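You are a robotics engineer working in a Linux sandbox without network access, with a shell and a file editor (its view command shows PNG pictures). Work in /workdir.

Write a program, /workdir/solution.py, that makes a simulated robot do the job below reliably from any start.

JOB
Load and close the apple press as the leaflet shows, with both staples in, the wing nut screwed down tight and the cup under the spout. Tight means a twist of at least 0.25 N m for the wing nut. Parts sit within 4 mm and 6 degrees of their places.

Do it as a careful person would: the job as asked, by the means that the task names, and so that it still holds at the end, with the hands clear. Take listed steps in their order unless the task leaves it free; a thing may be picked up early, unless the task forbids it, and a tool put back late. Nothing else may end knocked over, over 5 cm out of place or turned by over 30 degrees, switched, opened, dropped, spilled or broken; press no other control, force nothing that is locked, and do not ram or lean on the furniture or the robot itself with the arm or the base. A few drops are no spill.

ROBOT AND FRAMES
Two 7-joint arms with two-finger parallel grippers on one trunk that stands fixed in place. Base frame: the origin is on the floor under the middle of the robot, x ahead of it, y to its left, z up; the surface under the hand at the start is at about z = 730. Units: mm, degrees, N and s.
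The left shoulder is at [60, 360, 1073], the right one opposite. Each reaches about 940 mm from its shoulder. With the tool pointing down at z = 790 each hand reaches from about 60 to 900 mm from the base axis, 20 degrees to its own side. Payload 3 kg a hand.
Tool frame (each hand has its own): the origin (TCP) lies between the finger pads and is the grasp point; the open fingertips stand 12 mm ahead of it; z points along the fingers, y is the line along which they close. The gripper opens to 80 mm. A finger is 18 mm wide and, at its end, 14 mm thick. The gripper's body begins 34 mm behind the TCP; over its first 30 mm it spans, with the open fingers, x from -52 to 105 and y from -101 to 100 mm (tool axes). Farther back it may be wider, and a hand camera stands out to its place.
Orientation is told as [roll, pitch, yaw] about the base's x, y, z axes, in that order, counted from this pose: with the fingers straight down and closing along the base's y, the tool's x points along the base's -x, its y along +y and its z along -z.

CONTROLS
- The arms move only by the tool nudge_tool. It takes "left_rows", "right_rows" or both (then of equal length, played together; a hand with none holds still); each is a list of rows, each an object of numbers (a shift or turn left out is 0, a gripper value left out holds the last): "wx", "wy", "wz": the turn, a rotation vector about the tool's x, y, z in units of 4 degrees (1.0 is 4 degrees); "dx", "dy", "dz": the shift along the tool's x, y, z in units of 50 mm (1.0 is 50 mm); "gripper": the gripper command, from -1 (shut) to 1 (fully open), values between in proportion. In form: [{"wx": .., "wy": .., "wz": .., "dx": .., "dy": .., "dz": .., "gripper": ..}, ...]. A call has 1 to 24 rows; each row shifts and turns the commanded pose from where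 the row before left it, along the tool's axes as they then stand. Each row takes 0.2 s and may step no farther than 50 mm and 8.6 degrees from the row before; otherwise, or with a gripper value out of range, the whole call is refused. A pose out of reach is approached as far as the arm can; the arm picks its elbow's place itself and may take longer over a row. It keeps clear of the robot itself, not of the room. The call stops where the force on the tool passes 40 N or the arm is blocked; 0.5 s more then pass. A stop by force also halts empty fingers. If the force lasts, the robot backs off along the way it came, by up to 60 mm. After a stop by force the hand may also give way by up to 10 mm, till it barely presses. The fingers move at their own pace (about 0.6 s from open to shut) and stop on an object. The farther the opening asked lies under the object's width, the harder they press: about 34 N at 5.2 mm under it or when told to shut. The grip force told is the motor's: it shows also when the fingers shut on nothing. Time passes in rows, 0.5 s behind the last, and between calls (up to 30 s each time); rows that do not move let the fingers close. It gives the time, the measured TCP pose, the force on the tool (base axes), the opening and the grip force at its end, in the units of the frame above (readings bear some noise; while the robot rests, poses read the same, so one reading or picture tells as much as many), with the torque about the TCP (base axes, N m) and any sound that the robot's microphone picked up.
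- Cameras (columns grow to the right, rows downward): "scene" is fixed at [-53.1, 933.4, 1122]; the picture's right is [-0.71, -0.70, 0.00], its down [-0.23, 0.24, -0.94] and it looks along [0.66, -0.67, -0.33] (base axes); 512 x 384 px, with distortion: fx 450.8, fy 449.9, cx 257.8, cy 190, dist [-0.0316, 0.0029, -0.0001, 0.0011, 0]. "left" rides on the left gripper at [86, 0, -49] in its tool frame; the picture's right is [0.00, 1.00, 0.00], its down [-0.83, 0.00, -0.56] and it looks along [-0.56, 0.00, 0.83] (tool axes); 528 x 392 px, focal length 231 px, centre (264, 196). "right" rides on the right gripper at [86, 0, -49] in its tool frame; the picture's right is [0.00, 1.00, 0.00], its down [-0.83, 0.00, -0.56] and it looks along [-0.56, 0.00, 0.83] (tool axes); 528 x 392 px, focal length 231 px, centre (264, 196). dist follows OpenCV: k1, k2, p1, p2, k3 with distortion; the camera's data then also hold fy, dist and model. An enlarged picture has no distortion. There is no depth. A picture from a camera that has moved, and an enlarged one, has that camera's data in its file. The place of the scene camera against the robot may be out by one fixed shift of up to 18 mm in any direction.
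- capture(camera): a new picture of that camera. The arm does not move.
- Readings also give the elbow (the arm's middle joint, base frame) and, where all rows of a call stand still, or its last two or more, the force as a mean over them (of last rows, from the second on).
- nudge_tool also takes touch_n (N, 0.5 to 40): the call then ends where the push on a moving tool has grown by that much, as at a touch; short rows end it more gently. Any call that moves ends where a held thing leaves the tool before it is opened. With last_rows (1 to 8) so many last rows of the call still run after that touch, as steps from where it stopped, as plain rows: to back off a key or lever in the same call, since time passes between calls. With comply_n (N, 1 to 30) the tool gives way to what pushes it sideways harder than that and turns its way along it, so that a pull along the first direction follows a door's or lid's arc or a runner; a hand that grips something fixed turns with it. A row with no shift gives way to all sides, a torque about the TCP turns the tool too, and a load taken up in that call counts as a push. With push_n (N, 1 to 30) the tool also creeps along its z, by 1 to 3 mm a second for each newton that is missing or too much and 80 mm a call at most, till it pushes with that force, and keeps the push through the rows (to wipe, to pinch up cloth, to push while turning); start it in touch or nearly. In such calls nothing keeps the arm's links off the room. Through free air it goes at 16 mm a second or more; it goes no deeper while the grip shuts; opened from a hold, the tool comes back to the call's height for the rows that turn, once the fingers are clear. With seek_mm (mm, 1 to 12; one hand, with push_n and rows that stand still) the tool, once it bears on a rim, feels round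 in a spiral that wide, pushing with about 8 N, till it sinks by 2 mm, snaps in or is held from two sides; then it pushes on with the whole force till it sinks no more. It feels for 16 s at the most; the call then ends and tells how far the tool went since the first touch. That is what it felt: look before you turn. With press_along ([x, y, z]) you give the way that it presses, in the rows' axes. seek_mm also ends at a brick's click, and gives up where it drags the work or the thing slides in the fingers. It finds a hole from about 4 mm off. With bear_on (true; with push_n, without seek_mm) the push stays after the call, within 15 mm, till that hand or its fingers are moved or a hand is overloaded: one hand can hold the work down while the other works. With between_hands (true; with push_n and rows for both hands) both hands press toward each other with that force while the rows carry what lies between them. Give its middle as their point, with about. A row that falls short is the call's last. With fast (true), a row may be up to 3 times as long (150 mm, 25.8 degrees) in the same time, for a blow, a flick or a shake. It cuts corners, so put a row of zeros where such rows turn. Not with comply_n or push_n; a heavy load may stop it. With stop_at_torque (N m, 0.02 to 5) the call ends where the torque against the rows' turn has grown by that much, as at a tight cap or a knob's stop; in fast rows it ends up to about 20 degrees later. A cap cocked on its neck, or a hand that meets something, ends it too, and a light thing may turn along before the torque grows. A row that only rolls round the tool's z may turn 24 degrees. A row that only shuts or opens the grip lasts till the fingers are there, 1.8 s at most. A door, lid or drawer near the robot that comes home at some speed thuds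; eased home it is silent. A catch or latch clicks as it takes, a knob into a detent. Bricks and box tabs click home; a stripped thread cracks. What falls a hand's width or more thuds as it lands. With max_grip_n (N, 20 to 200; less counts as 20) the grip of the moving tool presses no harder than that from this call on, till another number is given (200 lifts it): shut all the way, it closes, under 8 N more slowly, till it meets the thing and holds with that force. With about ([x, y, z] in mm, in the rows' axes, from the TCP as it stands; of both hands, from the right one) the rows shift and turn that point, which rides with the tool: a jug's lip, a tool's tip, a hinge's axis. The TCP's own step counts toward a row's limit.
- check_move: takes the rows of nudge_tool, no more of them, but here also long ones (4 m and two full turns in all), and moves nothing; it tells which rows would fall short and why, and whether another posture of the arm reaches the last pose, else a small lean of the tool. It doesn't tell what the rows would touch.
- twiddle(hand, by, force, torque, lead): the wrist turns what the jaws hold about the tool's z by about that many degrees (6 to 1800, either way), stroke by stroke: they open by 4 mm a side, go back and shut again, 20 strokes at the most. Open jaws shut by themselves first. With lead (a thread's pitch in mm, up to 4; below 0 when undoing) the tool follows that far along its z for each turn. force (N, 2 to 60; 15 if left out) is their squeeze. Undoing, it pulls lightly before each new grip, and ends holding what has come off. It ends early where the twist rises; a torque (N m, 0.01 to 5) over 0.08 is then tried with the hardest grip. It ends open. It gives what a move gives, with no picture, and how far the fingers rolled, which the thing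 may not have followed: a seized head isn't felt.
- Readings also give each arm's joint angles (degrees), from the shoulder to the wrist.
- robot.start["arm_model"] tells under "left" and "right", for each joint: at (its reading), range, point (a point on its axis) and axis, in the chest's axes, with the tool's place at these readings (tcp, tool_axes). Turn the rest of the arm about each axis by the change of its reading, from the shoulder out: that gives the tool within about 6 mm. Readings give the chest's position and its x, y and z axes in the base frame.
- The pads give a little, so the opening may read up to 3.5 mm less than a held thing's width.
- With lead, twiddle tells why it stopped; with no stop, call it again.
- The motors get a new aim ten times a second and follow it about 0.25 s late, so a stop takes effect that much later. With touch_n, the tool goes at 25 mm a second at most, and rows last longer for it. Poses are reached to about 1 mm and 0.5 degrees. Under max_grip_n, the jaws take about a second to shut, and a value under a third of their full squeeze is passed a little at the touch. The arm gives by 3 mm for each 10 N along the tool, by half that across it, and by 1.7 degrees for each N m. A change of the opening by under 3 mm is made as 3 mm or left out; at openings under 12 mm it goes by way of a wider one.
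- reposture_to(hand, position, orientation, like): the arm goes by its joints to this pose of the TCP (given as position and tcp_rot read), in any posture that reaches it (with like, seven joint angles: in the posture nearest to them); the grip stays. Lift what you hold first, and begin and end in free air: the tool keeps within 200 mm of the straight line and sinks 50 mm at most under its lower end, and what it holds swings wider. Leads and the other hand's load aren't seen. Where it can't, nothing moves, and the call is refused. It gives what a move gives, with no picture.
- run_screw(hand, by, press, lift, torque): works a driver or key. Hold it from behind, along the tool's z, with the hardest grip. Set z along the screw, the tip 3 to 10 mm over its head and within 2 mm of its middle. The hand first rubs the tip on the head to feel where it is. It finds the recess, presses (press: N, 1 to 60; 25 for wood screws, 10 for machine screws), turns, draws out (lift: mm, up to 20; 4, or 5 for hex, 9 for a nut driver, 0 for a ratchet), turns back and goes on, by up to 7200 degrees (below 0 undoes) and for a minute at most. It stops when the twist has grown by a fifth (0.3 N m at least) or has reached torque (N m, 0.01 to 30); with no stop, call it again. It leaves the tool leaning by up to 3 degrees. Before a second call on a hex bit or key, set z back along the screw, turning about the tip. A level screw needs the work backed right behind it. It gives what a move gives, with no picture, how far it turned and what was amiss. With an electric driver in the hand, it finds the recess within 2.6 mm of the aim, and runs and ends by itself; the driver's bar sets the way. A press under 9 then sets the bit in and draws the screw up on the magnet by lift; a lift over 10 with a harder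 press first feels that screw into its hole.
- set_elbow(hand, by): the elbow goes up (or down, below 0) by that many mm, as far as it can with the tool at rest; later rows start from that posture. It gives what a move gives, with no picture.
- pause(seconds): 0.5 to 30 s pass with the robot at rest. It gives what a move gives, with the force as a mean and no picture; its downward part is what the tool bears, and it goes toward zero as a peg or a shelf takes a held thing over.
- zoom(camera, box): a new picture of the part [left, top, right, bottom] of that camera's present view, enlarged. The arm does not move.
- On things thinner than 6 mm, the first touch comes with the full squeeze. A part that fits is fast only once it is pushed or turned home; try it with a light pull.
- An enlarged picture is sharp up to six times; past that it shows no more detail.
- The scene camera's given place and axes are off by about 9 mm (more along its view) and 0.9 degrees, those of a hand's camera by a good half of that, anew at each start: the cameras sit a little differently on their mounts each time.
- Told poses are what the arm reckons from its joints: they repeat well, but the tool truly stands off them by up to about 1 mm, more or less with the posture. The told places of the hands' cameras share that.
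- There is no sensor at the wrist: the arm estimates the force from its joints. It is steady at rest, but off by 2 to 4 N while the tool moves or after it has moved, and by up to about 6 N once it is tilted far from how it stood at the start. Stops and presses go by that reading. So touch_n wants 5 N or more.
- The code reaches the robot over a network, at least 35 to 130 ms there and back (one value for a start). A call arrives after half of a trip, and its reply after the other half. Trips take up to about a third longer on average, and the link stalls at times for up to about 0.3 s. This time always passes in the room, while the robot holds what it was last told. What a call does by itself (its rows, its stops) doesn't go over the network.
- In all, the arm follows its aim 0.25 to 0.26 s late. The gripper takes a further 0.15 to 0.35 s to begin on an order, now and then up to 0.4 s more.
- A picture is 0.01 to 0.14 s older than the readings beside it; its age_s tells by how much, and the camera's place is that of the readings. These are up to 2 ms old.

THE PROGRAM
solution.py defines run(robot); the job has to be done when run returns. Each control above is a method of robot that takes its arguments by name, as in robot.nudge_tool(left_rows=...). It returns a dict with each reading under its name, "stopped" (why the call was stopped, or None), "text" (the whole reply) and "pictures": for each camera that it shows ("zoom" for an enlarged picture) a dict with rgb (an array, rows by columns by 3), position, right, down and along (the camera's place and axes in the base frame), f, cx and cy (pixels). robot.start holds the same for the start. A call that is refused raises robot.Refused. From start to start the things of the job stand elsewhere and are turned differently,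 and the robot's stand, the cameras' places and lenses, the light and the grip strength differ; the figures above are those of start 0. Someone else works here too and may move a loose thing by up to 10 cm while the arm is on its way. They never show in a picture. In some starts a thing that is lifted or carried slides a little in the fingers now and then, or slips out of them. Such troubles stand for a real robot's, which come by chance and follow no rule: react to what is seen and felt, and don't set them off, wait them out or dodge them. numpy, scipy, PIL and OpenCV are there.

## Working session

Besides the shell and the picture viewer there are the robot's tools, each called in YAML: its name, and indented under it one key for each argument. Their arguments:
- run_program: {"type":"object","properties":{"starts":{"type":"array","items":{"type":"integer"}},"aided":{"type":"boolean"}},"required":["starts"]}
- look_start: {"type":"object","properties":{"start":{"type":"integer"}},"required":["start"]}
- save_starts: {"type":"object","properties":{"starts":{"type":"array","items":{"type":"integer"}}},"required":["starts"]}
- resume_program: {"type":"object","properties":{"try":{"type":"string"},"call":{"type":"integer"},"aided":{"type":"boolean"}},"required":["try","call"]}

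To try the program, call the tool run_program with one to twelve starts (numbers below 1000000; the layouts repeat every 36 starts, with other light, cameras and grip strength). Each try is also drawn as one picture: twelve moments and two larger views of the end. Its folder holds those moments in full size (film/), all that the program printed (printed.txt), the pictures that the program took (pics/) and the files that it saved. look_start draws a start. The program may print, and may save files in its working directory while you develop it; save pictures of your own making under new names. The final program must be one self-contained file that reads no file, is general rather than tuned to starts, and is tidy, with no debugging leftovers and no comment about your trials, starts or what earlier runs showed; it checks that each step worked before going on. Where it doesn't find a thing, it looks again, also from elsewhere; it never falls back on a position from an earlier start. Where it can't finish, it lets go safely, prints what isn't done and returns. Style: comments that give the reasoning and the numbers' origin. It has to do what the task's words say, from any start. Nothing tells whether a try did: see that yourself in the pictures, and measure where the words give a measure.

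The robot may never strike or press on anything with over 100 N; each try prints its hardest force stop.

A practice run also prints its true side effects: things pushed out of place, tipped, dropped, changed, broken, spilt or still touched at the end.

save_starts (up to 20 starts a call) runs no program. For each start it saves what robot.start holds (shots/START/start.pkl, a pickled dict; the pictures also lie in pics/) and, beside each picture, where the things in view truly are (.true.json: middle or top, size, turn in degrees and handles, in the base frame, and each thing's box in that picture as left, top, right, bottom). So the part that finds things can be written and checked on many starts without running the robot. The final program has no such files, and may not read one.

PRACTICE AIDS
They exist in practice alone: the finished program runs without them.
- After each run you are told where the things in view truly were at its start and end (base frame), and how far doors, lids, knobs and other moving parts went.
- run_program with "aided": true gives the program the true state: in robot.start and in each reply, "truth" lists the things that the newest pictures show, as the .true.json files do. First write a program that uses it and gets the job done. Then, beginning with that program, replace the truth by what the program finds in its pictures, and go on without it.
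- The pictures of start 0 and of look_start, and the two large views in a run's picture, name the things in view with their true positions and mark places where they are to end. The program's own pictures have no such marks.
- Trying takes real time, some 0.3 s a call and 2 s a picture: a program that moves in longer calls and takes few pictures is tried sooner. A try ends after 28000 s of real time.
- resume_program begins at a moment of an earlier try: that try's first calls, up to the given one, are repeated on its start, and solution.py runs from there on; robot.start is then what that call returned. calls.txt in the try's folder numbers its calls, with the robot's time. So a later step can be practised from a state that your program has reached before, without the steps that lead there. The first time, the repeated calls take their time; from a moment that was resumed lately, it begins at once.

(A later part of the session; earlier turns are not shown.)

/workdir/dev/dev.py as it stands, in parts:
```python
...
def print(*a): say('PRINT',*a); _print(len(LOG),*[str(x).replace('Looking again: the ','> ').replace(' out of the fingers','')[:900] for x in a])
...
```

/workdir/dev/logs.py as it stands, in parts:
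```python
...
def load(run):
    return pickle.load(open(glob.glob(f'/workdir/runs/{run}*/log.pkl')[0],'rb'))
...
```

```bash
cd /workdir; cat dev/dev.py; cat dev/cfg.py; cat tmp/ed.py; cat dev/logs.py; cat dev/build.sh
```

```text
# ======================================================= DEV ONLY
import pickle, traceback, time
KN={'press stand':(STAND,(40,0)),'basket half':(BASKET,(0,44)),'pomace bag':(BAG,(0,43.5)),'press board':(BOARD,(0,37.7)),'basket staple':(STAPLE,(0,0)),'press block':(BLOCK,(0,0)),'thrust plate':(PLATE,(0,0)),'juice cup':(CUP,(0,0)),'wing nut':(NUT,(0,0))}
LOG=[]; NOTES=[]; LINES=[]; MARKS=[]
DROPS={}   # kind name -> list of (height, shift, tilt) used on successive takes of upright parts
def f1(v,n=1): return np.round(np.array(v,float),n).tolist()
def say(*a): LINES.append(' '.join(map(str,(len(LOG),)+a)))
_print=print
def print(*a): say('PRINT',*a); _print(len(LOG),*[str(x).replace('Looking again: the ','> ').replace(' out of the fingers','')[:900] for x in a])
class LogLink(Link):
    truth=None
    def call(self,tool,**a):
        r=super().call(tool,**a); d=dict(r)
        if d.get('pictures'):
            d['pictures']={k:{**v,'rgb':cv2.imencode('.jpg',v['rgb'],[1,97,cv2.IMWRITE_JPEG_SAMPLING_FACTOR,cv2.IMWRITE_JPEG_SAMPLING_FACTOR_444])[1]} for k,v in d['pictures'].items()} if tool=='capture' else {}
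        LOG.append((tool,a,d))
        if tool=='capture': self.truth=r.get('truth')
        if r.get('stopped') and 'by as much as was asked' not in r['stopped']: say('      stopped:',r['stopped'][:130])
        if tool=='check_move' and 'every row is in reach' not in r['text']: say('      check:',r['text'][:300])
        if tool=='reposture_to': say('      reposture',a['hand'],'LOADED' if JOB[0].hands[a['hand']].thing else '')
        for line in r['text'].split('\n'):
            if 'sound' in line.lower() or 'heard' in line.lower(): say('      ',line)
        return r
JOB=[None]
def terr(thing):
    tr=JOB[0].hands['left'].link.truth or []
    c=[t for t in tr if t['name'] in KN and KN[t['name']][0] is thing.kind]
    if not c: return ''
    m=apply(thing.pose,(*KN[c[0]['name']][1],thing.kind.shape.middle[2])); t=min(c,key=lambda t:norm(t['centre']-m))
    return f"err {f1(m-t['centre'])} {round(wrap(yaw_of(thing.pose)-t['yaw'],thing.kind.upright.period or 1e-9),1)} tilt {round(tilt_of(thing.pose),1)}/{t['tilt']}"
_locate=locate
def locate(views,things,scene,spreads,pivot=None,starts=None,least=25):
    thing=things[0]; p=thing.pose; m=thing.middle(); r=_locate(views,things,scene,spreads,pivot,starts,least); tag='held' if spreads is IN_HAND else 'loc'
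    if pivot is not None or thing.kind is JOB[0].kind or (r is not None and r<0.5):
        say('    ',tag,thing.kind.name,r and round(r,2),support(views,things,scene)[1],'by',f1(thing.middle()-m),round(apart(p,thing.pose)[1],1),terr(thing))
    return r
_look=Hand.look
def look(self):
    v=_look(self); NOTES.append((len(LOG),self.name,self.pose,self.width,self.camera.pose.copy(),self.camera.tint,[(t.kind.name,t.pose.copy(),bool(t.place)) for t in JOB[0].things])); v.note=len(NOTES)-1; return v
Hand.look=look
_lower=Hand.lower
def lower(self,pose,fall=0.0):
    r=_lower(self,pose,fall); say('     lower',r,f1(self.pose[:3,3]-self.tool_for(pose)[:3,3]),'w',self.width,'F',f1(self.reading('wrist_force')))
    if not r: print('high',self.thing.kind.name)
    return r
Hand.lower=lower
_grasp=Hand.grasp
def grasp(self,thing,grip):
    off=apart(self.pose,thing.pose@grip.tool)[0]; _grasp(self,thing,grip); say('     grasp',self.name,'w',self.width,'of',round(grip.width,1),'off',round(off,1),'F',f1(self.reading('wrist_force')))
Hand.grasp=grasp
_find=Finder.find
def find(self,seats=(),fallen=False):
    t=time.time(); r=_find(self,seats,fallen)
    MARKS.append((len(LOG),[v.note for v in self.views],self.kind.name,[(t.kind.name,t.pose.copy(),bool(t.place)) for t in self.known],JOB[0].table,self.window,list(seats),fallen))
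    if fallen or len(r)<self.kind.count: say('   find',self.kind.name,round(time.time()-t),'s',[(round(self.merit(t),2),t.kind.rests.index(t.rest),f1(t.middle(),0),terr(t)) for t in r])
    return r
Finder.find=find
class DevJob(Job):
    kind=None
    def transfer(self,plan):
        g=plan.grip; self.kind=plan.thing.kind; go=plan.goal
        say('==',self.kind.name,'rest',self.kind.rests.index(g.rest),plan.hand,'lean',g.lean,'roll',g.roll,'skew',round(g.skew),'cost',round(plan.cost,1),'place' if go.place else f'MEET z{go.at()[2,3]-TABLE:.0f} lean {go.grip.lean} {"place" if go.onward else "TABLE"}' if isinstance(go,Meeting) else 'TABLE',f1(plan.thing.middle(),0),'grip',f1(g.tool[:3,3],0),'t',self.hands['left'].link.readings['time_s'])
        try: return super().transfer(plan)
        finally: self.kind=None
    def take(self,hand,plan):
        super().take(hand,plan)
        drops=DROPS.get(plan.thing.kind.name)
        if drops and plan.grip.rest is plan.thing.kind.upright:
            d=drops.pop(0)
            if d:
                rng=np.random.default_rng(int(abs(hand.pose[0,3])*10)); height,share,tilt=d
                way=plan.path[2:-2]; k=int(share*(len(way)-1)); tool=shifted(way[k] if share else hand.pose,z=height)
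                if share: hand.move(*way[:k+1],step=30.)
                hand.move(tool)
                for _ in range(30):
                    a=rng.uniform(0,6.28); t=frame(tool[:3,3],rot([tilt*np.cos(a),tilt*np.sin(a),0])@tool[:3,:3])
                    if not tilt or (self.relief(hand).clearance([t,between(tool,t,.5)],np.vstack([HOUSING_POINTS,hand.load()]),6).min()>8 and hand.reaches([t]) and np.isfinite(hand.arm.follow(hand.joints,[[between(tool,t,k/4) for k in range(5)]],self.relief(hand))[1]).all()): hand.move(t); break
                thing=hand.thing; hand.let_go(35); hand.jaws(0); hand.play([{}]*3)
                raise Lost(thing,'was DROPPED')
    def pin(self,hand,goal,view,aside):
        r=super().pin(hand,goal,view,aside); say('     pin',r,[terr(b) for b in self.all_of(BASKET)])
        if not r: print('pin miss')
        return r
    def misfit(self,thing,place):
        r=super().misfit(thing,place)
        if r<4: say('     misfit',thing.kind.name,round(r,2))
        return r
    def stroke(self,hand):
        r=super().stroke(hand); say('     stroke',r,f1(apply(inv(self.stand.pose),hand.pose[:3,3])),'w',hand.width,'F',f1(hand.reading('wrist_force')),'T',hand.reading('wrist_torque')[2]); return r
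    def survey(self):
        say('survey'); super().survey(); say('missing',[k.name for k in self.missing()])
    def look_around(self,trouble):
        say('look around',trouble.thing.kind.name,f1(trouble.thing.middle(),0)); super().look_around(trouble); say('missing',[k.name for k in self.missing()])
def run(robot):
    JOB[0]=job=DevJob(LogLink(robot))
    try: carry_out(job)
    except Exception: print(traceback.format_exc()[-900:])
    finally:
        open('dev.txt','w').write('\n'.join(LINES)+'\n'); pickle.dump((LOG,NOTES,robot.start['arm_model'],MARKS),open('log.pkl','wb'))
DROPS.update({'bag':[(40,0,50)],'basket half':[(50,0,45)],'staple':[(0,0,0),(10,0.3,0)],'board':[(60,0,50)],'block':[(50,0,50)],'thrust plate':[(20,0,0)],'wing nut':[(60,0,50)],'cup':[(50,0,50)]})
class Ed:
    def __init__(s,n):
        import glob; s.p=glob.glob(f'/workdir/dev/src/{n}*.py')[0] if n[0].isdigit() else n; s.s=open(s.p).read()
    def rep(s,a,b):
        assert s.s.count(a)==1,(s.s.count(a),a); s.s=s.s.replace(a,b); s.save(); return s
    def cut(s,a,b,new):
        i=s.s.index(a); j=s.s.index(b,i) if b else len(s.s); s.s=s.s[:i]+new+s.s[j:]; s.save(); return s
    def save(s): open(s.p,'w').write(s.s)
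import sys,pickle,glob; sys.path.insert(0,'/workdir/dev')
from lay import *
def load(run):
    return pickle.load(open(glob.glob(f'/workdir/runs/{run}*/log.pkl')[0],'rb'))
def montage(ims,cols,name='/workdir/tmp/a.png',gamma=0.75):
    ims=[(255*(np.asarray(i)[...,::-1]/255.)**gamma).astype(np.uint8) for i in ims]
    while len(ims)%cols: ims.append(np.zeros_like(ims[0]))
    cv2.imwrite(name,np.vstack([np.hstack(ims[i:i+cols]) for i in range(0,len(ims),cols)]))
def label(im,t):
    im=np.ascontiguousarray(im).copy(); cv2.putText(im,str(t),(3,14),0,0.5,(255,255,0),1); return im
def things_in(truths):
    th=[]
    for tr in truths:
        for t in tr:
            if t['name'] in KN:
                x=thing(t)
                if not any(y.kind is x.kind and norm(y.middle()-x.middle())<15 for y in th): th.append(x)
    st=[t for t in th if t.kind is STAPLE]
    if len(st)==2:
        p=(st[0].pose[:3,3]+st[1].pose[:3,3])/2; th.append(Thing(HOLDER,upright(p[0],p[1],730,yaw_of(st[0].pose))))
    return th
def survey(LOG,notes):
    ns=[n for n in notes if n[1]=='survey']
    return [(n[2],LOG[n[0]-1][2]['pictures'][n[2]],n[6],n[7]) for n in ns],things_in([LOG[n[0]-1][2]['truth'] for n in ns])
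def draw(view,things,scene=None,scale=2,gamma=0.8):
    im=cv2.resize(view.rgb,None,fx=scale,fy=scale,interpolation=cv2.INTER_CUBIC).copy()
    im=(255*(im/255.)**gamma).astype(np.uint8)
    m=cv2.resize(view.free,None,fx=scale,fy=scale)<0.5; im[m]=(im[m]*0.8+[0,0,50]).astype(np.uint8)
    for t in things:
        P,px,n=view.trace(t,things if scene is None else scene)
        for u in px: cv2.circle(im,tuple(int(x) for x in np.round(((u+.5)*scale-.5)*4)),4,(0,255,0),-1,cv2.LINE_AA,2)
    return im
def mkview(pic,cam,tool,w):
    v=View(pic,cam,tool,w); v.rgb=pic['rgb']; return v
def f1(v,n=1): return np.round(np.array(v,float),n).tolist()
def six(T): return np.r_[T[:3,3],rotvec(T[:3,:3])]
RUNS=['018_start%d'%s for s in (40,41,42,43,44,45,47,48)]
def shots(LOG,notes,cams,tags=None,kinds=None):
    holder=[t for t in survey(LOG,notes)[1] if t.kind is HOLDER]
    for n in notes:
        if (tags is None or n[1] in tags) and (kinds is None or n[3] in kinds):
            r=LOG[n[0]-1][2]; th=[]
            for t in r['truth']:
                if t['name'] in KN:
                    x=thing(t); x.tilt=t['tilt']; x.truth=t; th.append(x)
            for h in holder: h.tilt=0
            yield n,mkview(r['pictures'][n[2]],cams[n[2]],n[6],n[7]),th+holder
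def refcams(run):
    d=pickle.load(open('/workdir/tmp/refcams.pkl','rb'))[run]; cams={h:Camera() for h in HANDS}
    for h in HANDS: cams[h].pose=d[h]
    return cams
KINDS={k.name:k for k in (STAND,LEAFLET,HOLDER,BAG,BASKET,STAPLE,BOARD,BLOCK,PLATE,NUT,CUP)}
def view_at(LOG,n,cams=None):
    "n = note of the 019+ format"
    pic=dict(LOG[n[0]-1][2]['pictures'][n[1]]); pic['rgb']=cv2.imdecode(pic['rgb'],1)
    if cams: cam=cams[n[1]]
    else: cam=Camera(); cam.pose,cam.tint=n[4],n[5]
    v=mkview(pic,cam,n[2],n[3]); v.truth=LOG[n[0]-1][2].get('truth',[]); v.call=n[0]; return v
def scene_at(n):
    th=[]
    for name,pose,placed in n[6]:
        t=Thing(KINDS[name],pose.copy()); t.place=placed or None; th.append(t)
    return th
def cams_at(NOTES,call=1e9):
    cams={}
    for n in NOTES:
        if n[5] is not None and (n[0]<=call or n[1] not in cams): c=cams[n[1]]=Camera(); c.pose,c.tint=n[4].copy(),n[5]
    return cams
def terr(th,truth):
    c=[t for t in truth if t['name'] in KN and KN[t['name']][0] is th.kind]
    if not c: return None
    m=apply(th.pose,(*KN[c[0]['name']][1],th.kind.shape.middle[2])); t=min(c,key=lambda t:norm(t['centre']-m))
    return f1(m-t['centre']),round(tilt_of(th.pose)),t['tilt']
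#!/bin/bash
cd /workdir; cat dev/src/*.py > dev/press.py; cat dev/press.py "$@" > solution.py; python3 -m py_compile solution.py
```

```bash
cd /workdir; cut -c1-220 runs/022_start105/dev.txt | head -80; ls runs/022_start105
```

```text
2 survey
46    find stand 9 s []
84 missing []
84 == bag rest 0 left lean -30 roll 0 skew 4 cost 7.5 TABLE [882.0, 683.0, 767.0] grip [26.0, 41.0, 69.0] t 174.3
90      loc bag 0.78 160 by [0.6, -1.4, 0.0] 0.5 err [0.5, 0.1, 0.0] 0.4 tilt 0.0/0
93      loc bag 0.64 190 by [-0.3, 0.1, 0.0] 0.9 err [0.2, 0.2, 0.0] -0.4 tilt 0.0/0
94      grasp left w 56.4 of 53.1 off 0.4 F [-1.8, 0.1, -1.6]
96      held bag 0.63 168 by [2.9, 2.0, -3.5] 4.9 err [0.3, -0.3, 0.0] -1.4 tilt 4.6/5
102      held bag 0.63 166 by [2.8, -1.0, -3.7] 5.3 err [0.4, -0.6, 0.6] -0.8 tilt 0.6/2
107      lower True [-0.5, -0.7, 1.2] w 51.8 F [-1.1, -1.2, -3.2]
112      loc bag 0.71 319 by [-0.2, 0.2, 0.0] 0.5 err [0.6, 0.1, 0.0] -0.5 tilt 0.0/0
112 == bag rest 0 left lean -15 roll 0.0 skew 0 cost 1.7 place [370.0, -318.0, 767.0] grip [26.0, 42.0, 60.0] t 231.4
117      loc bag 0.8 157 by [0.7, -0.7, 0.0] 0.2 err [1.3, -0.6, 0.0] -0.3 tilt 0.0/0
120      loc bag 0.54 177 by [-0.7, 0.6, 0.0] 0.7 err [0.6, 0.0, 0.0] -1.0 tilt 0.0/0
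121      grasp left w 55.9 of 55.0 off 0.3 F [-2.1, 0.6, 2.1]
123      held bag 0.66 172 by [-0.5, 0.5, 1.2] 0.7 err [0.0, 0.3, 0.8] -0.6 tilt 0.3/0
127      held bag 0.67 170 by [-0.5, 0.8, 0.4] 0.8 err [-0.2, 0.4, 0.0] 0.5 tilt 0.5/0
127      loc stand 0.16 191 by [0.2, -0.1, 0.0] 0.0 err [-28.1, -10.8, -0.2] 1.0 tilt 0.0/0
127 PRINT Looking again: the stand is no longer where it was.
132      lower True [1.2, -0.3, 0.3] w 55.9 F [-0.2, -0.5, -3.4]
140 look around bag [466.0, 64.0, 767.0]
158      loc stand 0.11 950 by [-0.4, 0.6, 0.0] 0.0 err [-28.5, -10.1, -0.2] 1.0 tilt 0.0/0
158      loc basket half 0.45 193 by [-0.3, 0.8, -0.0] 0.6 err [-0.9, 2.0, -0.1] 0.8 tilt 0.0/0
158    find basket half 31 s []
158 missing ['basket half']
158 look around stand [703.0, 196.0, 854.0]
164       reposture left 
175      loc stand 0.78 1655 by [-1.1, -0.3, 0.0] 0.3 err [-0.3, 1.4, -0.2] 0.3 tilt 0.0/0
175    find basket half 66 s []
175 missing ['basket half']
175 survey
220      loc stand 0.7 2820 by [-0.0, 0.1, -0.0] 0.0 err [-0.3, 1.5, -0.3] 0.3 tilt 0.0/0
220    find basket half 270 s [(np.float64(1.07), 0, [743.0, 474.0, 774.0], 'err [-0.5, 1.4, -0.1] 0.3 tilt 0.0/0')]
220 missing []
220 == bag rest 0 left lean 25 roll 0.0 skew 0 cost 1.3 place [467.0, 64.0, 767.0] grip [-26.0, 42.0, 61.0] t 485.6
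225      loc bag 0.95 174 by [0.2, -0.8, 0.0] 0.2 err [0.3, 0.1, 0.0] -0.1 tilt 0.0/0
231      loc bag 0.7 243 by [-0.0, -0.1, 0.0] 0.0 err [0.3, -0.0, 0.0] -0.1 tilt 0.0/0
232      grasp left w 55.6 of 55.0 off 0.5 F [0.9, 0.2, -0.8]
234      held bag 0.89 202 by [-0.5, -0.7, 0.2] 0.6 err [-0.7, -1.0, 0.7] -0.3 tilt 0.7/0
237      held bag 0.89 202 by [-0.8, -0.5, 0.4] 1.0 err [-0.7, -0.6, 0.2] 0.7 tilt 0.9/1
237      loc stand 0.87 134 by [0.3, -0.2, -0.0] 0.0 err [0.0, 1.3, -0.3] 0.2 tilt 0.0/0
239      held bag 0.87 202 by [-0.8, -0.5, 0.3] 1.0 err [-0.7, -0.7, 0.5] 0.2 tilt 0.3/1
239      loc stand 0.92 209 by [-0.4, 0.0, -0.0] 0.0 err [-0.4, 1.4, -0.3] 0.3 tilt 0.0/0
244      lower True [0.6, 0.1, 0.9] w 55.6 F [-0.4, -0.9, -2.9]
249      loc stand 0.88 664 by [0.0, 0.3, -0.0] 0.0 err [-0.4, 1.6, -0.3] 0.3 tilt 0.0/0
249      loc bag 0.84 387 by [1.6, 1.0, 0.0] 0.1 err [-0.2, 1.3, -0.0] 0.2 tilt 0.0/0
249      loc bag 0.95 387 by [-1.7, -0.1, 0.8] 3.7 err [-1.9, 1.2, 0.8] -0.0 tilt 3.7/0
249      misfit bag 0.69
249 PRINT Looking again: no grip brings the bag to its place.
252 look around bag [914.0, 258.0, 767.0]
258       reposture left 
266      loc stand 0.78 689 by [-0.2, 0.0, -0.0] 0.1 err [-0.6, 1.6, -0.3] 0.2 tilt 0.0/0
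266      misfit bag 0.69
266 missing []
266 PRINT Looking again: no grip brings the bag to its place.
269 look around bag [914.0, 259.0, 767.0]
276       reposture left 
284      loc stand 0.79 690 by [0.0, 0.0, -0.0] 0.0 err [-0.6, 1.6, -0.3] 0.2 tilt 0.0/0
284      misfit bag 0.69
284 missing []
284 PRINT Looking again: no grip brings the bag to its place.
287 look around bag [914.0, 258.0, 767.0]
294       reposture left 
302      loc stand 0.78 694 by [0.0, -0.1, 0.0] 0.0 err [-0.6, 1.6, -0.3] 0.2 tilt 0.0/0
302      misfit bag 0.69
302 missing []
302 PRINT Looking again: no grip brings the bag to its place.
305 look around bag [914.0, 259.0, 767.0]
312       reposture left 
320      loc stand 0.79 691 by [-0.1, 0.1, 0.0] 0.0 err [-0.7, 1.7, -0.3] 0.2 tilt 0.0/0
320      misfit bag 0.69
320 missing []
320 PRINT Looking again: no grip brings the bag to its place.
323 look around bag [914.0, 258.0, 767.0]
330       reposture left 
338      loc stand 0.8 689 by [0.2, -0.1, 0.0] 0.0 err [-0.5, 1.6, -0.3] 0.2 tilt 0.0/0
338      misfit bag 0.69
338 missing []
338 PRINT Looking again: no grip brings the bag to its place.
341 look around bag [914.0, 259.0, 767.0]
calls.txt
dev.txt
film
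film.png
log.pkl
pics
printed.txt
solution.py
```

```bash
cd /workdir; export OMP_NUM_THREADS=1 OPENBLAS_NUM_THREADS=1; cat > tmp/q.py <<'E'
import sys; sys.path.insert(0,'/workdir/dev')
from logs import *
LOG,NOTES,AM,MARKS=load(sys.argv[1])
last={}
for i,(tool,a,d) in enumerate(LOG):
    if tool=='capture':
        for t in d.get('truth',[]):
            if t['name']==sys.argv[2]:
                key=tuple(t['centre'])+(t['yaw'],)
                if key not in last:
                    print(i+1,d['time_s'],a,key); last[key]=1
E
python3 tmp/q.py 022_start105 "press stand"; sed -n 1,50p runs/022_start105/calls.txt | cut -c1-150; cat dev/lay.py; cat tmp/p1.py
```

```text
1 1.3 s nudge_tool
2 2.0 s nudge_tool
3 2.2 s check_move
4 7.5 s nudge_tool
5 8.9 s nudge_tool
6 9.7 s nudge_tool
7 9.8 s check_move
8 13.5 s nudge_tool
9 13.6 s capture
10 13.7 s check_move
11 17.5 s nudge_tool
12 17.5 s capture
13 17.7 s check_move
14 23.1 s nudge_tool
15 24.5 s nudge_tool
16 24.5 s capture
17 24.7 s check_move
18 30.0 s nudge_tool
19 31.4 s nudge_tool
20 31.4 s capture
21 31.6 s check_move
22 36.9 s nudge_tool
23 38.3 s nudge_tool
24 38.3 s capture
25 38.5 s check_move
26 43.9 s nudge_tool
27 47.6 s nudge_tool
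28 48.4 s nudge_tool
29 48.5 s check_move
30 53.9 s nudge_tool
31 55.2 s nudge_tool
32 55.3 s capture
33 55.4 s check_move
34 59.2 s nudge_tool
35 59.2 s capture
36 59.4 s check_move
37 63.2 s nudge_tool
38 63.2 s capture
39 63.4 s check_move
40 68.7 s nudge_tool
41 70.1 s nudge_tool
42 70.1 s capture
43 70.3 s check_move
44 75.7 s nudge_tool
45 77.0 s nudge_tool
46 77.1 s capture
47 107.1 s check_move
48 112.5 s nudge_tool
49 116.3 s nudge_tool
50 117.0 s nudge_tool
import sys,pickle; sys.path.insert(0,'/workdir/dev')
from press import *
KN={'press stand':(STAND,(40,0)),'basket half':(BASKET,(0,44)),'pomace bag':(BAG,(0,43.5)),'press board':(BOARD,(0,37.7)),'basket staple':(STAPLE,(0,0)),'press block':(BLOCK,(0,0)),'thrust plate':(PLATE,(0,0)),'juice cup':(CUP,(0,0)),'wing nut':(NUT,(0,0)),'staple holder':(HOLDER,(0,0)),'leaflet':(LEAFLET,(0,0))}
def thing(t):
    k,c=KN[t['name']]
    return Thing(k,upright(t['centre'][0],t['centre'][1],t['foot_top_z'][0],t['yaw'])@frame((-c[0],-c[1],0)))
L=pickle.load(open('/workdir/tmp/layouts.pkl','rb'))
def layout(i):
    th=[thing(t) for t in L[i%36]]
    st=[t for t in th if t.kind is STAPLE]
    if len(st)==2:
        p=(st[0].pose[:3,3]+st[1].pose[:3,3])/2; th.append(Thing(HOLDER,upright(p[0],p[1],730,yaw_of(st[0].pose))))
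    return th,pickle.load(open(f'/workdir/shots/{i}/start.pkl','rb'))
import sys,time; sys.path.insert(0,'/workdir/dev')
from lay import *
def world(i):
    th,start=layout(i)
    m=np.array([t.middle()[1] for t in th]); c=round((m.min()+m.max())/100)*50
    table=np.array([[190,c-660],[1030,c-660],[1030,c+660],[190,c+660.]])
    for y in (c-300,c-250,c-350,c-200,c+300):
        lf=Thing(LEAFLET,upright(910,y,730,-89))
        if not any(LEAFLET.shape.holds(apply(inv(lf.pose)@t.pose,t.kind.points),8).any() for t in th): th.append(lf); break
    return th,start,table
def advance(pl,th,cand,todo,stand,table,out):
    kind=todo[0].kind
    goals=[Goal(p,pc,stand) for pc in todo for p in pc.poses()]
    plans=pl.choose(th,cand,goals,table)
    if plans:
        p=min(plans,key=lambda p:p.cost); t,g=p.thing,p.goal
        s=f"{kind.name[:3]}:{p.hand[0]}{p.grip.lean}{'' if p.grip.exact else '~'}/{p.cost:.0f}"
        if isinstance(g,Meeting):
            s+=f"@{g.at()[2,3]-730:.0f}>{g.hand[0]}{g.grip.lean}"; t.pose=g.at()
            g=g.onward or pl.free_spot(g.hand,g.grip,t,Relief(besides(th,t)),table)
        out.append(s+('' if g.place else '>T'))
    else:
        t=cand[0];g=goals[0]; rel=Relief(th)
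        takes=pl.takes([t.pose],t.rest.choices,rel)[0]; gives=pl.gives(goals,kind.upright.choices,rel)
        mt=min([c for o,c in takes.values()],default=99); mg=min([c for v in gives.values() for _,c in v],default=99)
        out.append(f"{kind.name[:4].upper()}[take {mt:.1f} give {mg:.1f}]")
    t.pose=shifted(g.at(),z=-12*(kind is NUT and g.place is not None));t.place=g.place
    if g.place: todo.remove(g.place)
    else: t.detours+=1
    return t
if __name__=='__main__':
  for i in map(int,sys.argv[1:]):
    t0=time.time()
    th,start,table=world(i); pl=Planner({h:Arm(start,h) for h in HANDS}); stand=[t for t in th if t.kind is STAND][0]
    out=[]
    for step in leaflet_steps():
        todo=list(step)
        while todo:
            cand=[t for t in th if t.kind is todo[0].kind and t.place is None]
            if not cand: break
            advance(pl,th,cand,todo,stand,table,out)
    print(i,len(th),round(time.time()-t0),' '.join(out),flush=True)Traceback (most recent call last):
  File "/workdir/tmp/q.py", line 11, in <module>
    print(i+1,d['time_s'],a,key); last[key]=1
              ~^^^^^^^^^^
KeyError: 'time_s'
```

View /workdir/runs/022_start105/film.png

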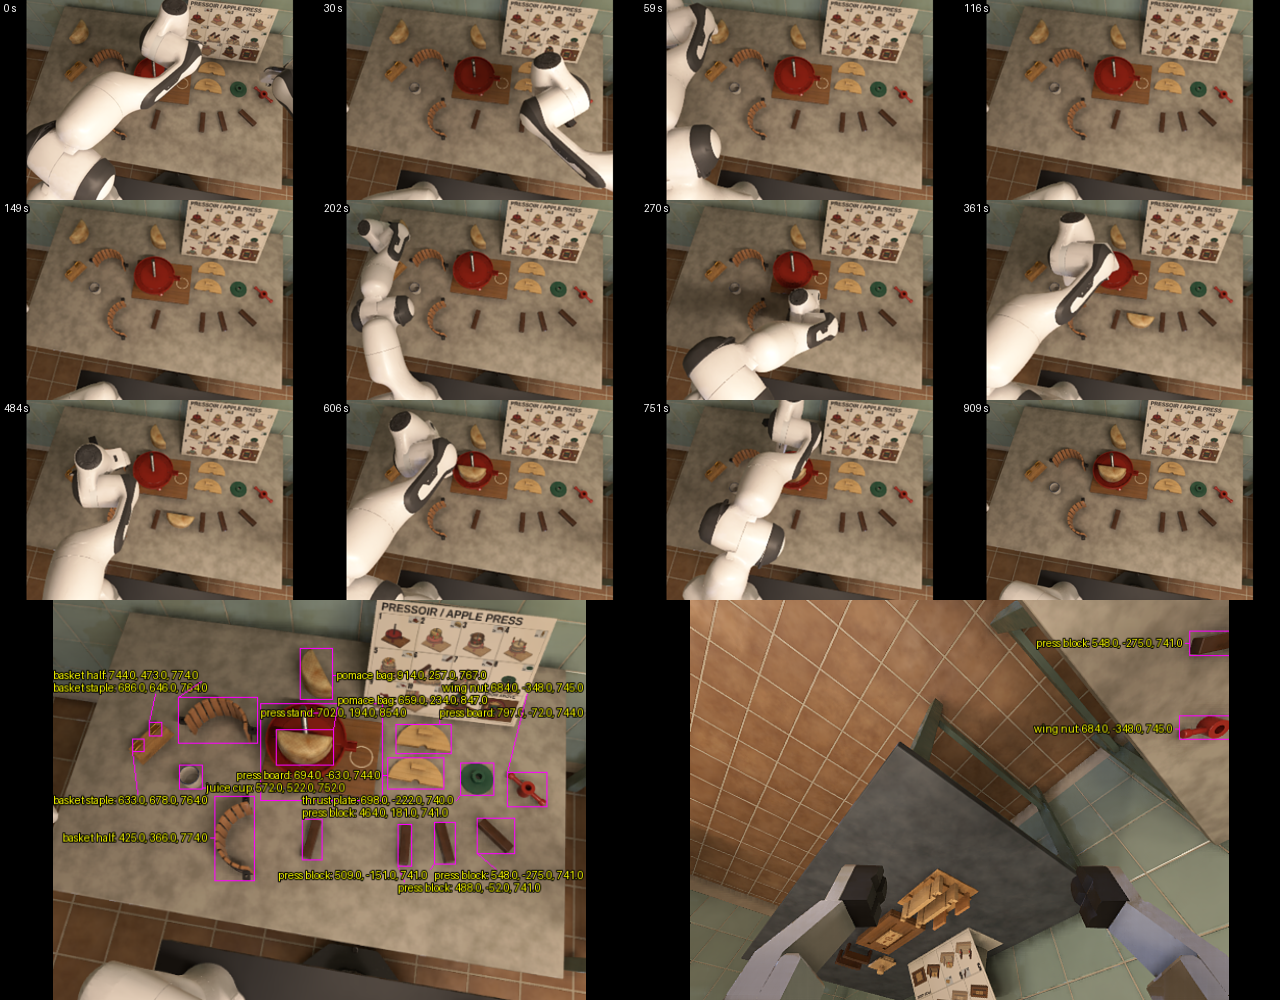

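```bash
cd /workdir; export OMP_NUM_THREADS=1 OPENBLAS_NUM_THREADS=1; sed -i "s/d\['time_s'\]/d.get('time_s')/" tmp/q.py; python3 tmp/q.py 022_start105 "press stand"; cat > tmp/q2.py <<'E'
import sys; sys.path.insert(0,'/workdir/dev')
from logs import *
LOG,NOTES,AM,MARKS=load(sys.argv[1])
for i in range(int(sys.argv[2])-1,int(sys.argv[3])):
    tool,a,d=LOG[i]; h='left' if 'left_rows' in a or a.get('camera')=='left' or a.get('hand')=='left' else 'right'
    print(i+1,tool,h,d.get('time_s'),d.get(h+'_position'),d.get(h+'_tcp_rot'),d.get(h+'_elbow'),d.get(h+'_wrist_force'),d.get(h+'_grip_width'),d.get('stopped'),[(t['centre'],t['yaw']) for t in d.get('truth',[]) if t['name']==sys.argv[4]] if tool=='capture' else '')
E
python3 tmp/q2.py 022_start105 78 128 "press stand"
```

```text
9 None {'camera': 'right'} (674.0, 182.0, 854.0, -88.0)
90 None {'camera': 'left'} (702.0, 194.0, 854.0, -89.0)
78 nudge_tool left 165.9 [415.0, 445.3, 1089.9] [0.3, 14.7, 8.0] [8.9, 353.1, 1395.0] [0.7, 0.8, -0.4] 79.9 None 
79 nudge_tool left 167.3 [399.6, 420.5, 1089.5] [0.2, 15.2, 0.0] [-9.7, 351.2, 1391.9] [-0.8, 0.2, -0.2] 79.9 None 
80 capture left None None None None None None None [([674.0, 182.0, 854.0], -88.0)]
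81 check_move left None None None None None None None 
82 nudge_tool left 172.9 [564.6, 145.1, 1089.7] [-0.2, 15.3, -101.0] [143.9, 318.9, 1386.1] [-0.4, 0.3, -0.4] 79.9 None 
83 nudge_tool left 174.3 [580.2, 120.6, 1089.7] [-0.1, 15.0, -110.1] [158.1, 312.2, 1380.9] [-0.9, 0.3, -1.0] 79.9 None 
84 capture left None None None None None None None [([674.0, 182.0, 854.0], -88.0)]
85 check_move left None None None None None None None 
86 nudge_tool left 195.8 [833.2, 643.4, 878.2] [-0.1, -26.3, -16.9] [344.3, 475.1, 1186.0] [-0.7, -1.2, -0.1] 79.9 None 
87 nudge_tool left 197.2 [855.9, 690.4, 858.4] [-0.2, -30.0, -8.6] [354.1, 491.1, 1126.0] [-1.2, -0.3, -1.5] 79.9 None 
88 check_move left None None None None None None None 
89 nudge_tool left 198.0 [855.9, 690.3, 858.6] [-0.2, -30.0, -8.7] [354.1, 491.1, 1126.0] [-1.2, -0.4, -1.5] 79.9 None 
90 capture left None None None None None None None [([702.0, 194.0, 854.0], -89.0)]
91 nudge_tool left 199.0 [857.9, 689.6, 849.1] [-0.2, -30.0, -8.6] [356.1, 491.0, 1116.7] [-1.2, 0.0, -2.2] 79.9 None 
92 nudge_tool left 201.8 [857.6, 689.9, 798.9] [0.3, -29.8, -9.4] [358.0, 492.9, 1076.1] [-0.4, -0.5, -1.4] 79.9 None 
93 capture left None None None None None None None [([702.0, 194.0, 854.0], -89.0)]
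94 nudge_tool left 203.6 [857.3, 690.0, 799.4] [0.0, -29.9, -9.3] [358.0, 492.9, 1076.1] [-1.8, 0.1, -1.6] 56.4 None 
95 nudge_tool left 205.7 [857.0, 689.2, 838.4] [0.4, -30.2, -9.5] [355.9, 492.0, 1113.0] [-1.5, -0.5, -5.0] 51.8 None 
96 capture left None None None None None None None [([702.0, 194.0, 854.0], -89.0)]
97 check_move left None None None None None None None 
98 nudge_tool left 211.4 [681.0, 344.2, 1068.7] [-1.1, -31.1, -27.4] [158.1, 363.1, 1385.0] [-1.0, 0.7, -3.5] 51.8 None 
99 nudge_tool left 217.1 [461.0, -85.2, 909.3] [-2.9, -32.8, -49.5] [182.0, 230.0, 1346.0] [-1.8, -1.0, -4.6] 51.8 None 
100 nudge_tool left 220.4 [357.0, -289.2, 844.8] [-3.7, -33.5, -60.1] [150.0, 108.1, 1260.1] [-0.3, -0.1, -3.8] 51.8 None 
101 nudge_tool left 221.2 [357.8, -290.2, 840.4] [-3.1, -33.5, -60.3] [147.9, 105.1, 1257.1] [-1.6, -0.1, -4.7] 51.8 None 
102 capture left None None None None None None None [([702.0, 194.0, 854.0], -89.0)]
103 nudge_tool left 222.2 [357.1, -290.1, 840.0] [-3.6, -34.2, -60.1] [153.0, 106.0, 1255.9] [-0.4, -0.1, -5.4] 51.8 None 
104 nudge_tool left 222.9 [356.9, -290.4, 841.2] [-3.0, -34.2, -60.4] [150.1, 105.0, 1257.0] [-0.9, 1.2, -4.2] 51.8 None 
105 nudge_tool left 223.7 [356.6, -290.9, 839.8] [-3.0, -34.0, -60.4] [149.1, 105.1, 1256.0] [-1.3, -0.1, -4.5] 51.8 None 
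106 nudge_tool left 226.1 [357.1, -290.0, 807.5] [-3.0, -34.0, -60.4] [163.1, 95.9, 1235.0] [-1.0, -0.3, -4.7] 51.8 None 
107 nudge_tool left 228.4 [356.6, -291.1, 801.7] [-3.1, -34.0, -60.4] [165.0, 94.0, 1231.1] [-1.1, -1.2, -3.2] 51.8 stopped in row 9 (left hand): the force on the tool changed by as much as was asked; the commanded pose now lies on the row's line, as far along as the tool got 
108 nudge_tool left 229.4 [356.6, -291.2, 801.9] [-3.1, -34.0, -60.4] [165.0, 94.0, 1231.1] [-1.4, -0.9, -0.8] 61.8 None 
109 nudge_tool left 230.6 [356.4, -290.1, 831.0] [-3.2, -33.9, -60.3] [154.0, 103.0, 1251.2] [-1.0, -1.0, -1.5] 61.8 None 
110 capture left None None None None None None None [([702.0, 194.0, 854.0], -89.0)]
111 nudge_tool left 231.4 [356.5, -290.8, 860.9] [-3.1, -33.9, -60.4] [141.9, 112.0, 1269.1] [-1.0, -0.5, -1.5] 61.8 None 
112 capture left None None None None None None None [([702.0, 194.0, 854.0], -89.0)]
113 check_move left None None None None None None None 
114 nudge_tool left 237.2 [357.4, -294.6, 850.9] [-0.1, -15.2, -59.6] [112.0, 93.0, 1254.0] [-1.0, -1.0, -1.3] 61.8 None 
115 check_move left None None None None None None None 
116 nudge_tool left 238.4 [357.4, -294.5, 850.9] [-0.1, -15.2, -59.6] [112.0, 93.0, 1254.0] [-0.9, -1.1, -1.3] 79.9 None 
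117 capture left None None None None None None None [([702.0, 194.0, 854.0], -89.0)]
118 nudge_tool left 239.4 [358.2, -295.8, 839.3] [-0.1, -15.2, -59.6] [114.1, 90.1, 1247.8] [0.2, -0.4, -0.4] 79.9 None 
119 nudge_tool left 242.0 [358.0, -296.0, 790.0] [0.1, -14.7, -59.2] [118.2, 73.0, 1218.3] [-1.6, -0.5, 0.2] 79.9 None 
120 capture left None None None None None None None [([702.0, 194.0, 854.0], -89.0)]
121 nudge_tool left 243.9 [358.1, -295.8, 789.8] [0.1, -14.7, -59.2] [118.2, 73.0, 1218.3] [-2.1, 0.6, 2.1] 55.9 None 
122 nudge_tool left 245.4 [357.2, -295.5, 829.7] [0.0, -14.6, -59.2] [112.9, 86.1, 1242.0] [-0.9, -1.6, -4.8] 55.9 None 
123 capture left None None None None None None None [([702.0, 194.0, 854.0], -89.0)]
124 check_move left None None None None None None None 
125 nudge_tool left 251.2 [539.9, 141.0, 940.2] [-0.1, -14.7, -81.6] [157.0, 306.0, 1380.0] [-0.1, -0.1, -5.4] 55.9 None 
126 nudge_tool left 253.7 [584.1, 245.5, 893.7] [0.2, -14.7, -87.5] [203.1, 293.0, 1359.0] [-1.0, 0.8, -3.8] 55.9 None 
127 capture left None None None None None None None [([702.0, 194.0, 854.0], -89.0)]
128 nudge_tool left 256.1 [583.5, 245.9, 933.4] [0.1, -14.7, -87.6] [181.9, 311.1, 1372.0] [-1.3, 0.2, -5.5] 55.9 None 
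```

```bash
cd /workdir; export OMP_NUM_THREADS=1 OPENBLAS_NUM_THREADS=1; grep -H "no longer where" runs/0{18,19,2}*/dev.txt | cut -c1-150; echo; grep -vE "^[0-9]+ +(misfit|lower True)" runs/022_start96/dev.txt | cut -c1-200 | head -120
```

```text
runs/019_start39/dev.txt:354 PRINT Looking again: the staple is no longer where it was.
runs/019_start39/dev.txt:405 PRINT Looking again: the staple is no longer where it was.
runs/019_start39/dev.txt:456 PRINT Looking again: the staple is no longer where it was.
runs/019_start39/dev.txt:507 PRINT Looking again: the staple is no longer where it was.
runs/019_start39/dev.txt:593 PRINT Looking again: the staple is no longer where it was.
runs/019_start39/dev.txt:643 PRINT Looking again: the staple is no longer where it was.
runs/019_start39/dev.txt:695 PRINT Looking again: the staple is no longer where it was.
runs/019_start39/dev.txt:746 PRINT Looking again: the staple is no longer where it was.
runs/019_start39/dev.txt:796 PRINT Looking again: the staple is no longer where it was.
runs/019_start39/dev.txt:848 PRINT Looking again: the staple is no longer where it was.
runs/019_start39/dev.txt:898 PRINT Looking again: the staple is no longer where it was.
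runs/019_start39/dev.txt:950 PRINT Looking again: the staple is no longer where it was.
runs/019_start41/dev.txt:283 PRINT Looking again: the stand is no longer where it was.
runs/019_start41/dev.txt:355 PRINT Looking again: the stand is no longer where it was.
runs/019_start47/dev.txt:434 PRINT Looking again: the staple is no longer where it was.
runs/019_start47/dev.txt:486 PRINT Looking again: the staple is no longer where it was.
runs/019_start47/dev.txt:537 PRINT Looking again: the staple is no longer where it was.
runs/019_start47/dev.txt:588 PRINT Looking again: the staple is no longer where it was.
runs/019_start47/dev.txt:639 PRINT Looking again: the staple is no longer where it was.
runs/019_start47/dev.txt:743 PRINT Looking again: the staple is no longer where it was.
runs/019_start47/dev.txt:794 PRINT Looking again: the staple is no longer where it was.
runs/019_start47/dev.txt:846 PRINT Looking again: the staple is no longer where it was.
runs/019_start47/dev.txt:897 PRINT Looking again: the staple is no longer where it was.
runs/022_start105/dev.txt:127 PRINT Looking again: the stand is no longer where it was.

2 survey
45 missing []
45 == bag rest 0 left lean -15 roll 0.0 skew 0 cost 1.4 place [695.0, 820.0, 767.0] grip [-26.0, 42.0, 60.0] t 75.5
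51      loc bag 0.8 158 by [-0.2, -1.9, 0.0] 0.2 err [1.1, -0.2, 0.0] 0.4 tilt 0.0/0
57      loc bag 0.57 175 by [0.0, 0.8, 0.0] 0.8 err [1.1, 0.6, 0.0] 1.1 tilt 0.0/0
58      grasp left w 56.0 of 55.0 off 0.5 F [-1.3, 0.8, -0.4]
60      held bag 0.63 172 by [0.1, 0.0, 1.7] 0.4 err [0.2, 0.1, 0.3] 0.4 tilt 0.4/0
64      held bag 0.68 171 by [0.3, 0.4, 0.6] 0.5 err [1.1, 0.0, 0.0] -0.0 tilt 0.4/1
64      loc stand 0.81 200 by [0.1, 0.3, -0.0] 0.0 err [0.6, -0.4, -0.3] 0.1 tilt 0.0/0
66      held bag 0.66 171 by [-0.2, 0.1, 1.0] 0.5 err [0.8, 0.0, 1.0] 0.0 tilt 0.1/0
66      loc stand 0.8 224 by [-0.2, -0.3, -0.0] 0.0 err [0.4, -0.7, -0.3] 0.1 tilt 0.0/0
76      loc stand 0.77 513 by [-0.2, 0.1, -0.0] 0.0 err [0.2, -0.7, -0.3] 0.1 tilt 0.0/0
76      loc bag 0.71 251 by [-0.2, 0.9, -0.0] 0.3 err [-0.1, 0.5, -0.0] 0.3 tilt 0.0/0
76      loc bag 0.76 248 by [0.5, 0.1, -0.1] 1.5 err [0.4, 0.6, -0.1] 0.5 tilt 1.5/0
76 == bag rest 0 left lean -30 roll 22 skew 15 cost 9.4 TABLE [929.0, 367.0, 767.0] grip [0.0, 44.0, 69.0] t 142.3
81      loc bag 0.8 151 by [-0.7, -1.6, 0.0] 1.2 err [-1.0, -2.3, 0.0] 0.4 tilt 0.0/0
87      loc bag 0.41 255 by [0.0, 0.7, 0.0] 0.8 err [-0.9, -1.6, 0.0] -0.4 tilt 0.0/0
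88      grasp left w 61.8 of 58.0 off 0.6 F [0.9, -0.8, 2.8]
89       stopped: stopped in row 4 (left hand): the held thing left the tool; the commanded pose is now the measured one
89 PRINT Looking again: the bag slipped out of the fingers.
92 look around bag [928.0, 367.0, 805.0]
99       reposture left 
107      loc stand 0.77 740 by [-0.1, -0.1, -0.0] 0.1 err [0.0, -0.8, -0.3] -0.0 tilt 0.0/0
107    find bag 27 s [(np.float64(1.14), 0, [948.0, 372.0, 767.0], 'err [-0.3, -1.4, 0.0] 0.1 tilt 0.0/0')]
107 missing []
107 == bag rest 0 left lean 45 roll -12 skew 30 cost 13.5 TABLE [948.0, 372.0, 767.0] grip [0.0, 44.0, 69.0] t 198.6
109       reposture left 
113      loc bag 0.81 154 by [0.2, 0.3, 0.0] 0.1 err [-0.0, -1.1, 0.0] 0.2 tilt 0.0/0
119      loc bag 0.75 168 by [-1.0, 1.2, 0.0] 0.1 err [-1.1, 0.1, 0.0] 0.3 tilt 0.0/0
120 PRINT Looking again: the jaws shut to 68 mm on the bag, not to 58.
123 look around bag [948.0, 372.0, 767.0]
126       reposture left 
130       reposture left 
138      loc stand 0.72 312 by [-0.2, -0.2, -0.0] 0.1 err [-0.1, -1.0, -0.3] -0.1 tilt 0.0/0
138 missing []
138 == bag rest 0 left lean 45 roll -12 skew 30 cost 12.9 TABLE [947.0, 371.0, 767.0] grip [0.0, 44.0, 69.0] t 292.9
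140       reposture left 
144      loc bag 0.82 155 by [-0.5, 0.6, 0.0] 0.1 err [-0.3, -0.2, 0.0] -0.1 tilt 0.0/0
150      loc bag 0.79 168 by [-0.7, 0.9, 0.0] 0.0 err [-0.9, 0.7, 0.0] -0.0 tilt 0.0/0
151 PRINT Looking again: the jaws shut to 69 mm on the bag, not to 58.
154 look around bag [947.0, 372.0, 767.0]
157       reposture left 
161       reposture left 
169      loc stand 0.74 317 by [-0.3, 0.2, -0.0] 0.0 err [-0.5, -0.8, -0.3] -0.2 tilt 0.0/0
169 missing []
169 == bag rest 0 left lean 45 roll -12 skew 30 cost 12.2 TABLE [947.0, 371.0, 767.0] grip [0.0, 44.0, 69.0] t 360.8
171       reposture left 
175      loc bag 0.85 154 by [-0.5, 0.4, 0.0] 0.1 err [-0.4, -0.3, 0.0] -0.2 tilt 0.0/0
181      loc bag 0.75 166 by [-0.5, 1.0, 0.0] 0.0 err [-1.0, 0.7, 0.0] -0.2 tilt 0.0/0
182 PRINT Looking again: the jaws shut to 69 mm on the bag, not to 58.
185 look around bag [947.0, 372.0, 767.0]
188       reposture left 
192       reposture left 
200      loc stand 0.76 320 by [0.3, 0.2, 0.0] 0.1 err [-0.1, -0.6, -0.3] -0.2 tilt 0.0/0
200 missing []
200 == bag rest 0 left lean 45 roll -22 skew 15 cost 14.0 TABLE [947.0, 371.0, 767.0] grip [0.0, 44.0, 69.0] t 428.6
202       reposture left 
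206      loc bag 0.81 154 by [-0.6, -0.2, 0.0] 0.3 err [-1.1, -1.3, 0.0] -0.5 tilt 0.0/0
212      loc bag 0.79 157 by [-1.3, 1.1, 0.0] 0.3 err [-2.3, -0.2, 0.0] -0.2 tilt 0.0/0
213      grasp left w 62.0 of 58.0 off 0.4 F [-1.3, -0.5, 3.0]
215      held bag 0.9 141 by [2.1, -0.4, -4.4] 12.3 err [5.3, 3.2, 0.5] 5.1 tilt 25.8/5
220      held bag 0.89 142 by [-0.4, -2.4, -4.2] 12.7 err [5.8, -3.9, -1.9] 3.0 tilt 1.0/21
225      lower False [0.3, 0.3, 5.4] w 59.5 F [0.8, 0.2, -4.3]
225 PRINT high bag
228      held bag 0.78 134 by [1.5, 2.8, -6.5] 17.8 err [6.7, -3.4, -2.8] 1.5 tilt 6.5/21
233      lower False [0.0, 0.0, 3.7] w 59.2 F [0.3, -0.1, -3.7]
233 PRINT high bag
236      held bag 0.8 126 by [3.2, 7.0, -4.9] 22.7 err [6.9, -1.6, -0.7] 1.1 tilt 5.3/22
240      lower False [-0.2, -0.2, 9.1] w 59.0 F [-0.3, -0.6, -3.5]
240 PRINT high bag
243      held bag 0.79 123 by [2.8, 7.5, -6.3] 23.3 err [7.7, -1.9, -1.3] 0.9 tilt 0.7/22
247      lower False [1.1, -0.5, 8.7] w 59.0 F [0.8, 0.3, -4.5]
247 PRINT high bag
250      held bag 0.8 122 by [3.1, 7.7, -5.9] 23.7 err [7.5, -0.6, -1.4] 1.6 tilt 0.5/22
252      lower False [1.7, -0.4, 9.7] w 59.0 F [-0.1, -0.4, -3.7]
252 PRINT high bag
255      held bag 0.8 122 by [3.1, 7.7, -6.1] 23.6 err [7.3, -0.8, -1.3] 1.1 tilt 0.3/22
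257      lower False [-0.4, -0.5, 9.5] w 59.0 F [0.2, -0.2, -2.3]
257 PRINT high bag
258 PRINT Looking again: the bag does not go down where it should.
262      lower False [0.5, 0.0, 9.8] w 59.0 F [0.4, 0.6, -5.5]
262 PRINT high bag
270 look around bag [598.0, 514.0, 767.0]
284      loc stand 0.72 846 by [0.6, -0.3, 0.0] 0.2 err [0.5, -0.9, -0.3] -0.1 tilt 0.0/0
284      loc bag 0.21 480 by [-10.3, 3.8, 0.0] 1.1 err [6.4, -2.0, 0.0] 2.9 tilt 0.0/0
284    find bag 23 s [(np.float64(1.16), 0, [581.0, 520.0, 767.0], 'err [-0.1, -0.1, 0.0] 0.0 tilt 0.0/0')]
284 missing []
284 == bag rest 0 left lean -15 roll 0.0 skew 0 cost 1.8 place [581.0, 520.0, 767.0] grip [26.0, 42.0, 60.0] t 550.6
290      loc bag 0.83 158 by [-0.8, -1.0, -0.0] 0.2 err [-0.9, -1.2, -0.0] -0.2 tilt 0.0/0
295      loc bag 0.64 175 by [-0.2, 0.1, 0.0] 0.2 err [-1.1, -1.1, -0.0] -0.4 tilt 0.0/0
296      grasp left w 56.0 of 55.0 off 0.2 F [-0.5, -0.7, -0.5]
298      held bag 0.68 171 by [0.1, 0.6, 0.2] 0.6 err [-1.2, -1.8, 0.2] -0.3 tilt 0.7/0
302      held bag 0.67 167 by [-1.8, -0.2, -1.4] 4.4 err [0.5, -0.9, 0.6] -0.3 tilt 3.6/3
302      loc stand 0.77 221 by [0.0, 0.3, 0.0] 0.0 err [0.5, -0.5, -0.3] -0.0 tilt 0.0/0
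304      held bag 0.66 169 by [-1.8, -0.2, -1.6] 4.1 err [0.8, -0.8, 1.2] -1.1 tilt 0.2/1
304      loc stand 0.65 278 by [-0.2, 0.0, 0.0] 0.0 err [0.3, -0.5, -0.3] 0.0 tilt 0.0/0
311      loc stand 0.68 567 by [-0.1, 0.1, 0.0] 0.1 err [0.2, -0.5, -0.3] 0.1 tilt 0.0/0
311      loc bag 0.71 253 by [-0.4, 0.4, -0.0] 1.1 err [0.3, -1.6, -0.0] 0.1 tilt 0.0/0
311      loc bag 0.77 253 by [0.3, -0.3, 0.0] 1.2 err [0.6, -1.9, 0.0] -0.1 tilt 1.1/0
311 == basket half rest 0 left lean 52 roll 0.0 skew 0 cost 3.6 place [451.0, 539.0, 774.0] grip [22.0, 76.0, 87.0] t 610.0
317      loc basket half 0.81 384 by [0.4, 1.2, -0.0] 0.1 err [-0.8, 0.6, -0.1] 0.2 tilt 0.0/0
322      loc basket half 0.77 312 by [-0.3, -0.1, -0.0] 0.0 err [-1.1, 0.5, -0.1] 0.2 tilt 0.0/0
323      grasp left w 9.2 of 9 off 0.3 F [-0.2, 0.5, -0.5]
325      held basket half 0.82 289 by [-0.0, -1.4, -0.9] 1.3 err [-0.3, -0.1, -0.8] -0.2 tilt 0.3/0
329      held basket half 0.86 297 by [0.8, -1.0, -3.3] 2.9 err [0.1, -0.2, -0.8] 0.3 tilt 3.0/3
329      loc stand 0.75 166 by [0.8, 0.1, 0.0] 0.1 err [1.0, -0.4, -0.3] 0.0 tilt 0.0/0
331      held basket half 0.86 264 by [0.6, -1.3, -2.8] 3.0 err [0.5, -0.5, -1.1] -0.0 tilt 0.1/0
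331      loc stand 0.82 246 by [0.2, -0.9, 0.0] 0.0 err [1.2, -1.3, -0.3] 0.0 tilt 0.0/0
340      loc stand 0.81 559 by [-0.2, 0.2, 0.0] 0.0 err [1.0, -1.1, -0.3] 0.0 tilt 0.0/0
340      loc basket half 0.83 528 by [0.2, -0.1, -0.0] 0.1 err [0.1, -0.5, -0.1] 0.1 tilt 0.0/0
340      loc basket half 0.86 533 by [-0.1, 0.2, -0.4] 0.3 err [0.0, -0.3, -0.5] 0.1 tilt 0.3/0
340 == basket half rest 0 left lean 45 roll 0.0 skew 0 cost 4.1 place [732.0, 520.0, 774.0] grip [-42.0, 67.0, 88.0] t 647.7
342       reposture left 
346      loc basket half 0.85 436 by [-1.2, 1.1, 0.0] 0.3 err [-0.0, 0.0, -0.1] -0.4 tilt 0.0/0
352      loc basket half 0.86 374 by [0.3, 0.1, 0.0] 0.0 err [0.3, 0.2, -0.1] -0.4 tilt 0.0/0
353      grasp left w 9.2 of 9 off 0.6 F [-0.3, -0.1, -0.7]
355      held basket half 0.88 312 by [0.0, -1.2, -0.7] 0.9 err [-0.1, -0.1, -0.2] -0.5 tilt 0.4/0
359      held basket half 0.85 318 by [-0.3, -0.9, -0.6] 1.2 err [0.6, -0.9, -0.9] -0.5 tilt 0.4/0
359      loc stand 0.78 225 by [0.3, 0.4, 0.0] 0.0 err [1.2, -0.7, -0.3] 0.1 tilt 0.0/0
361      held basket half 0.82 275 by [-0.1, -0.6, -0.6] 1.4 err [0.5, -0.5, -0.2] -0.0 tilt 0.2/0grep: runs/018*/dev.txt: No such file or directory
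```

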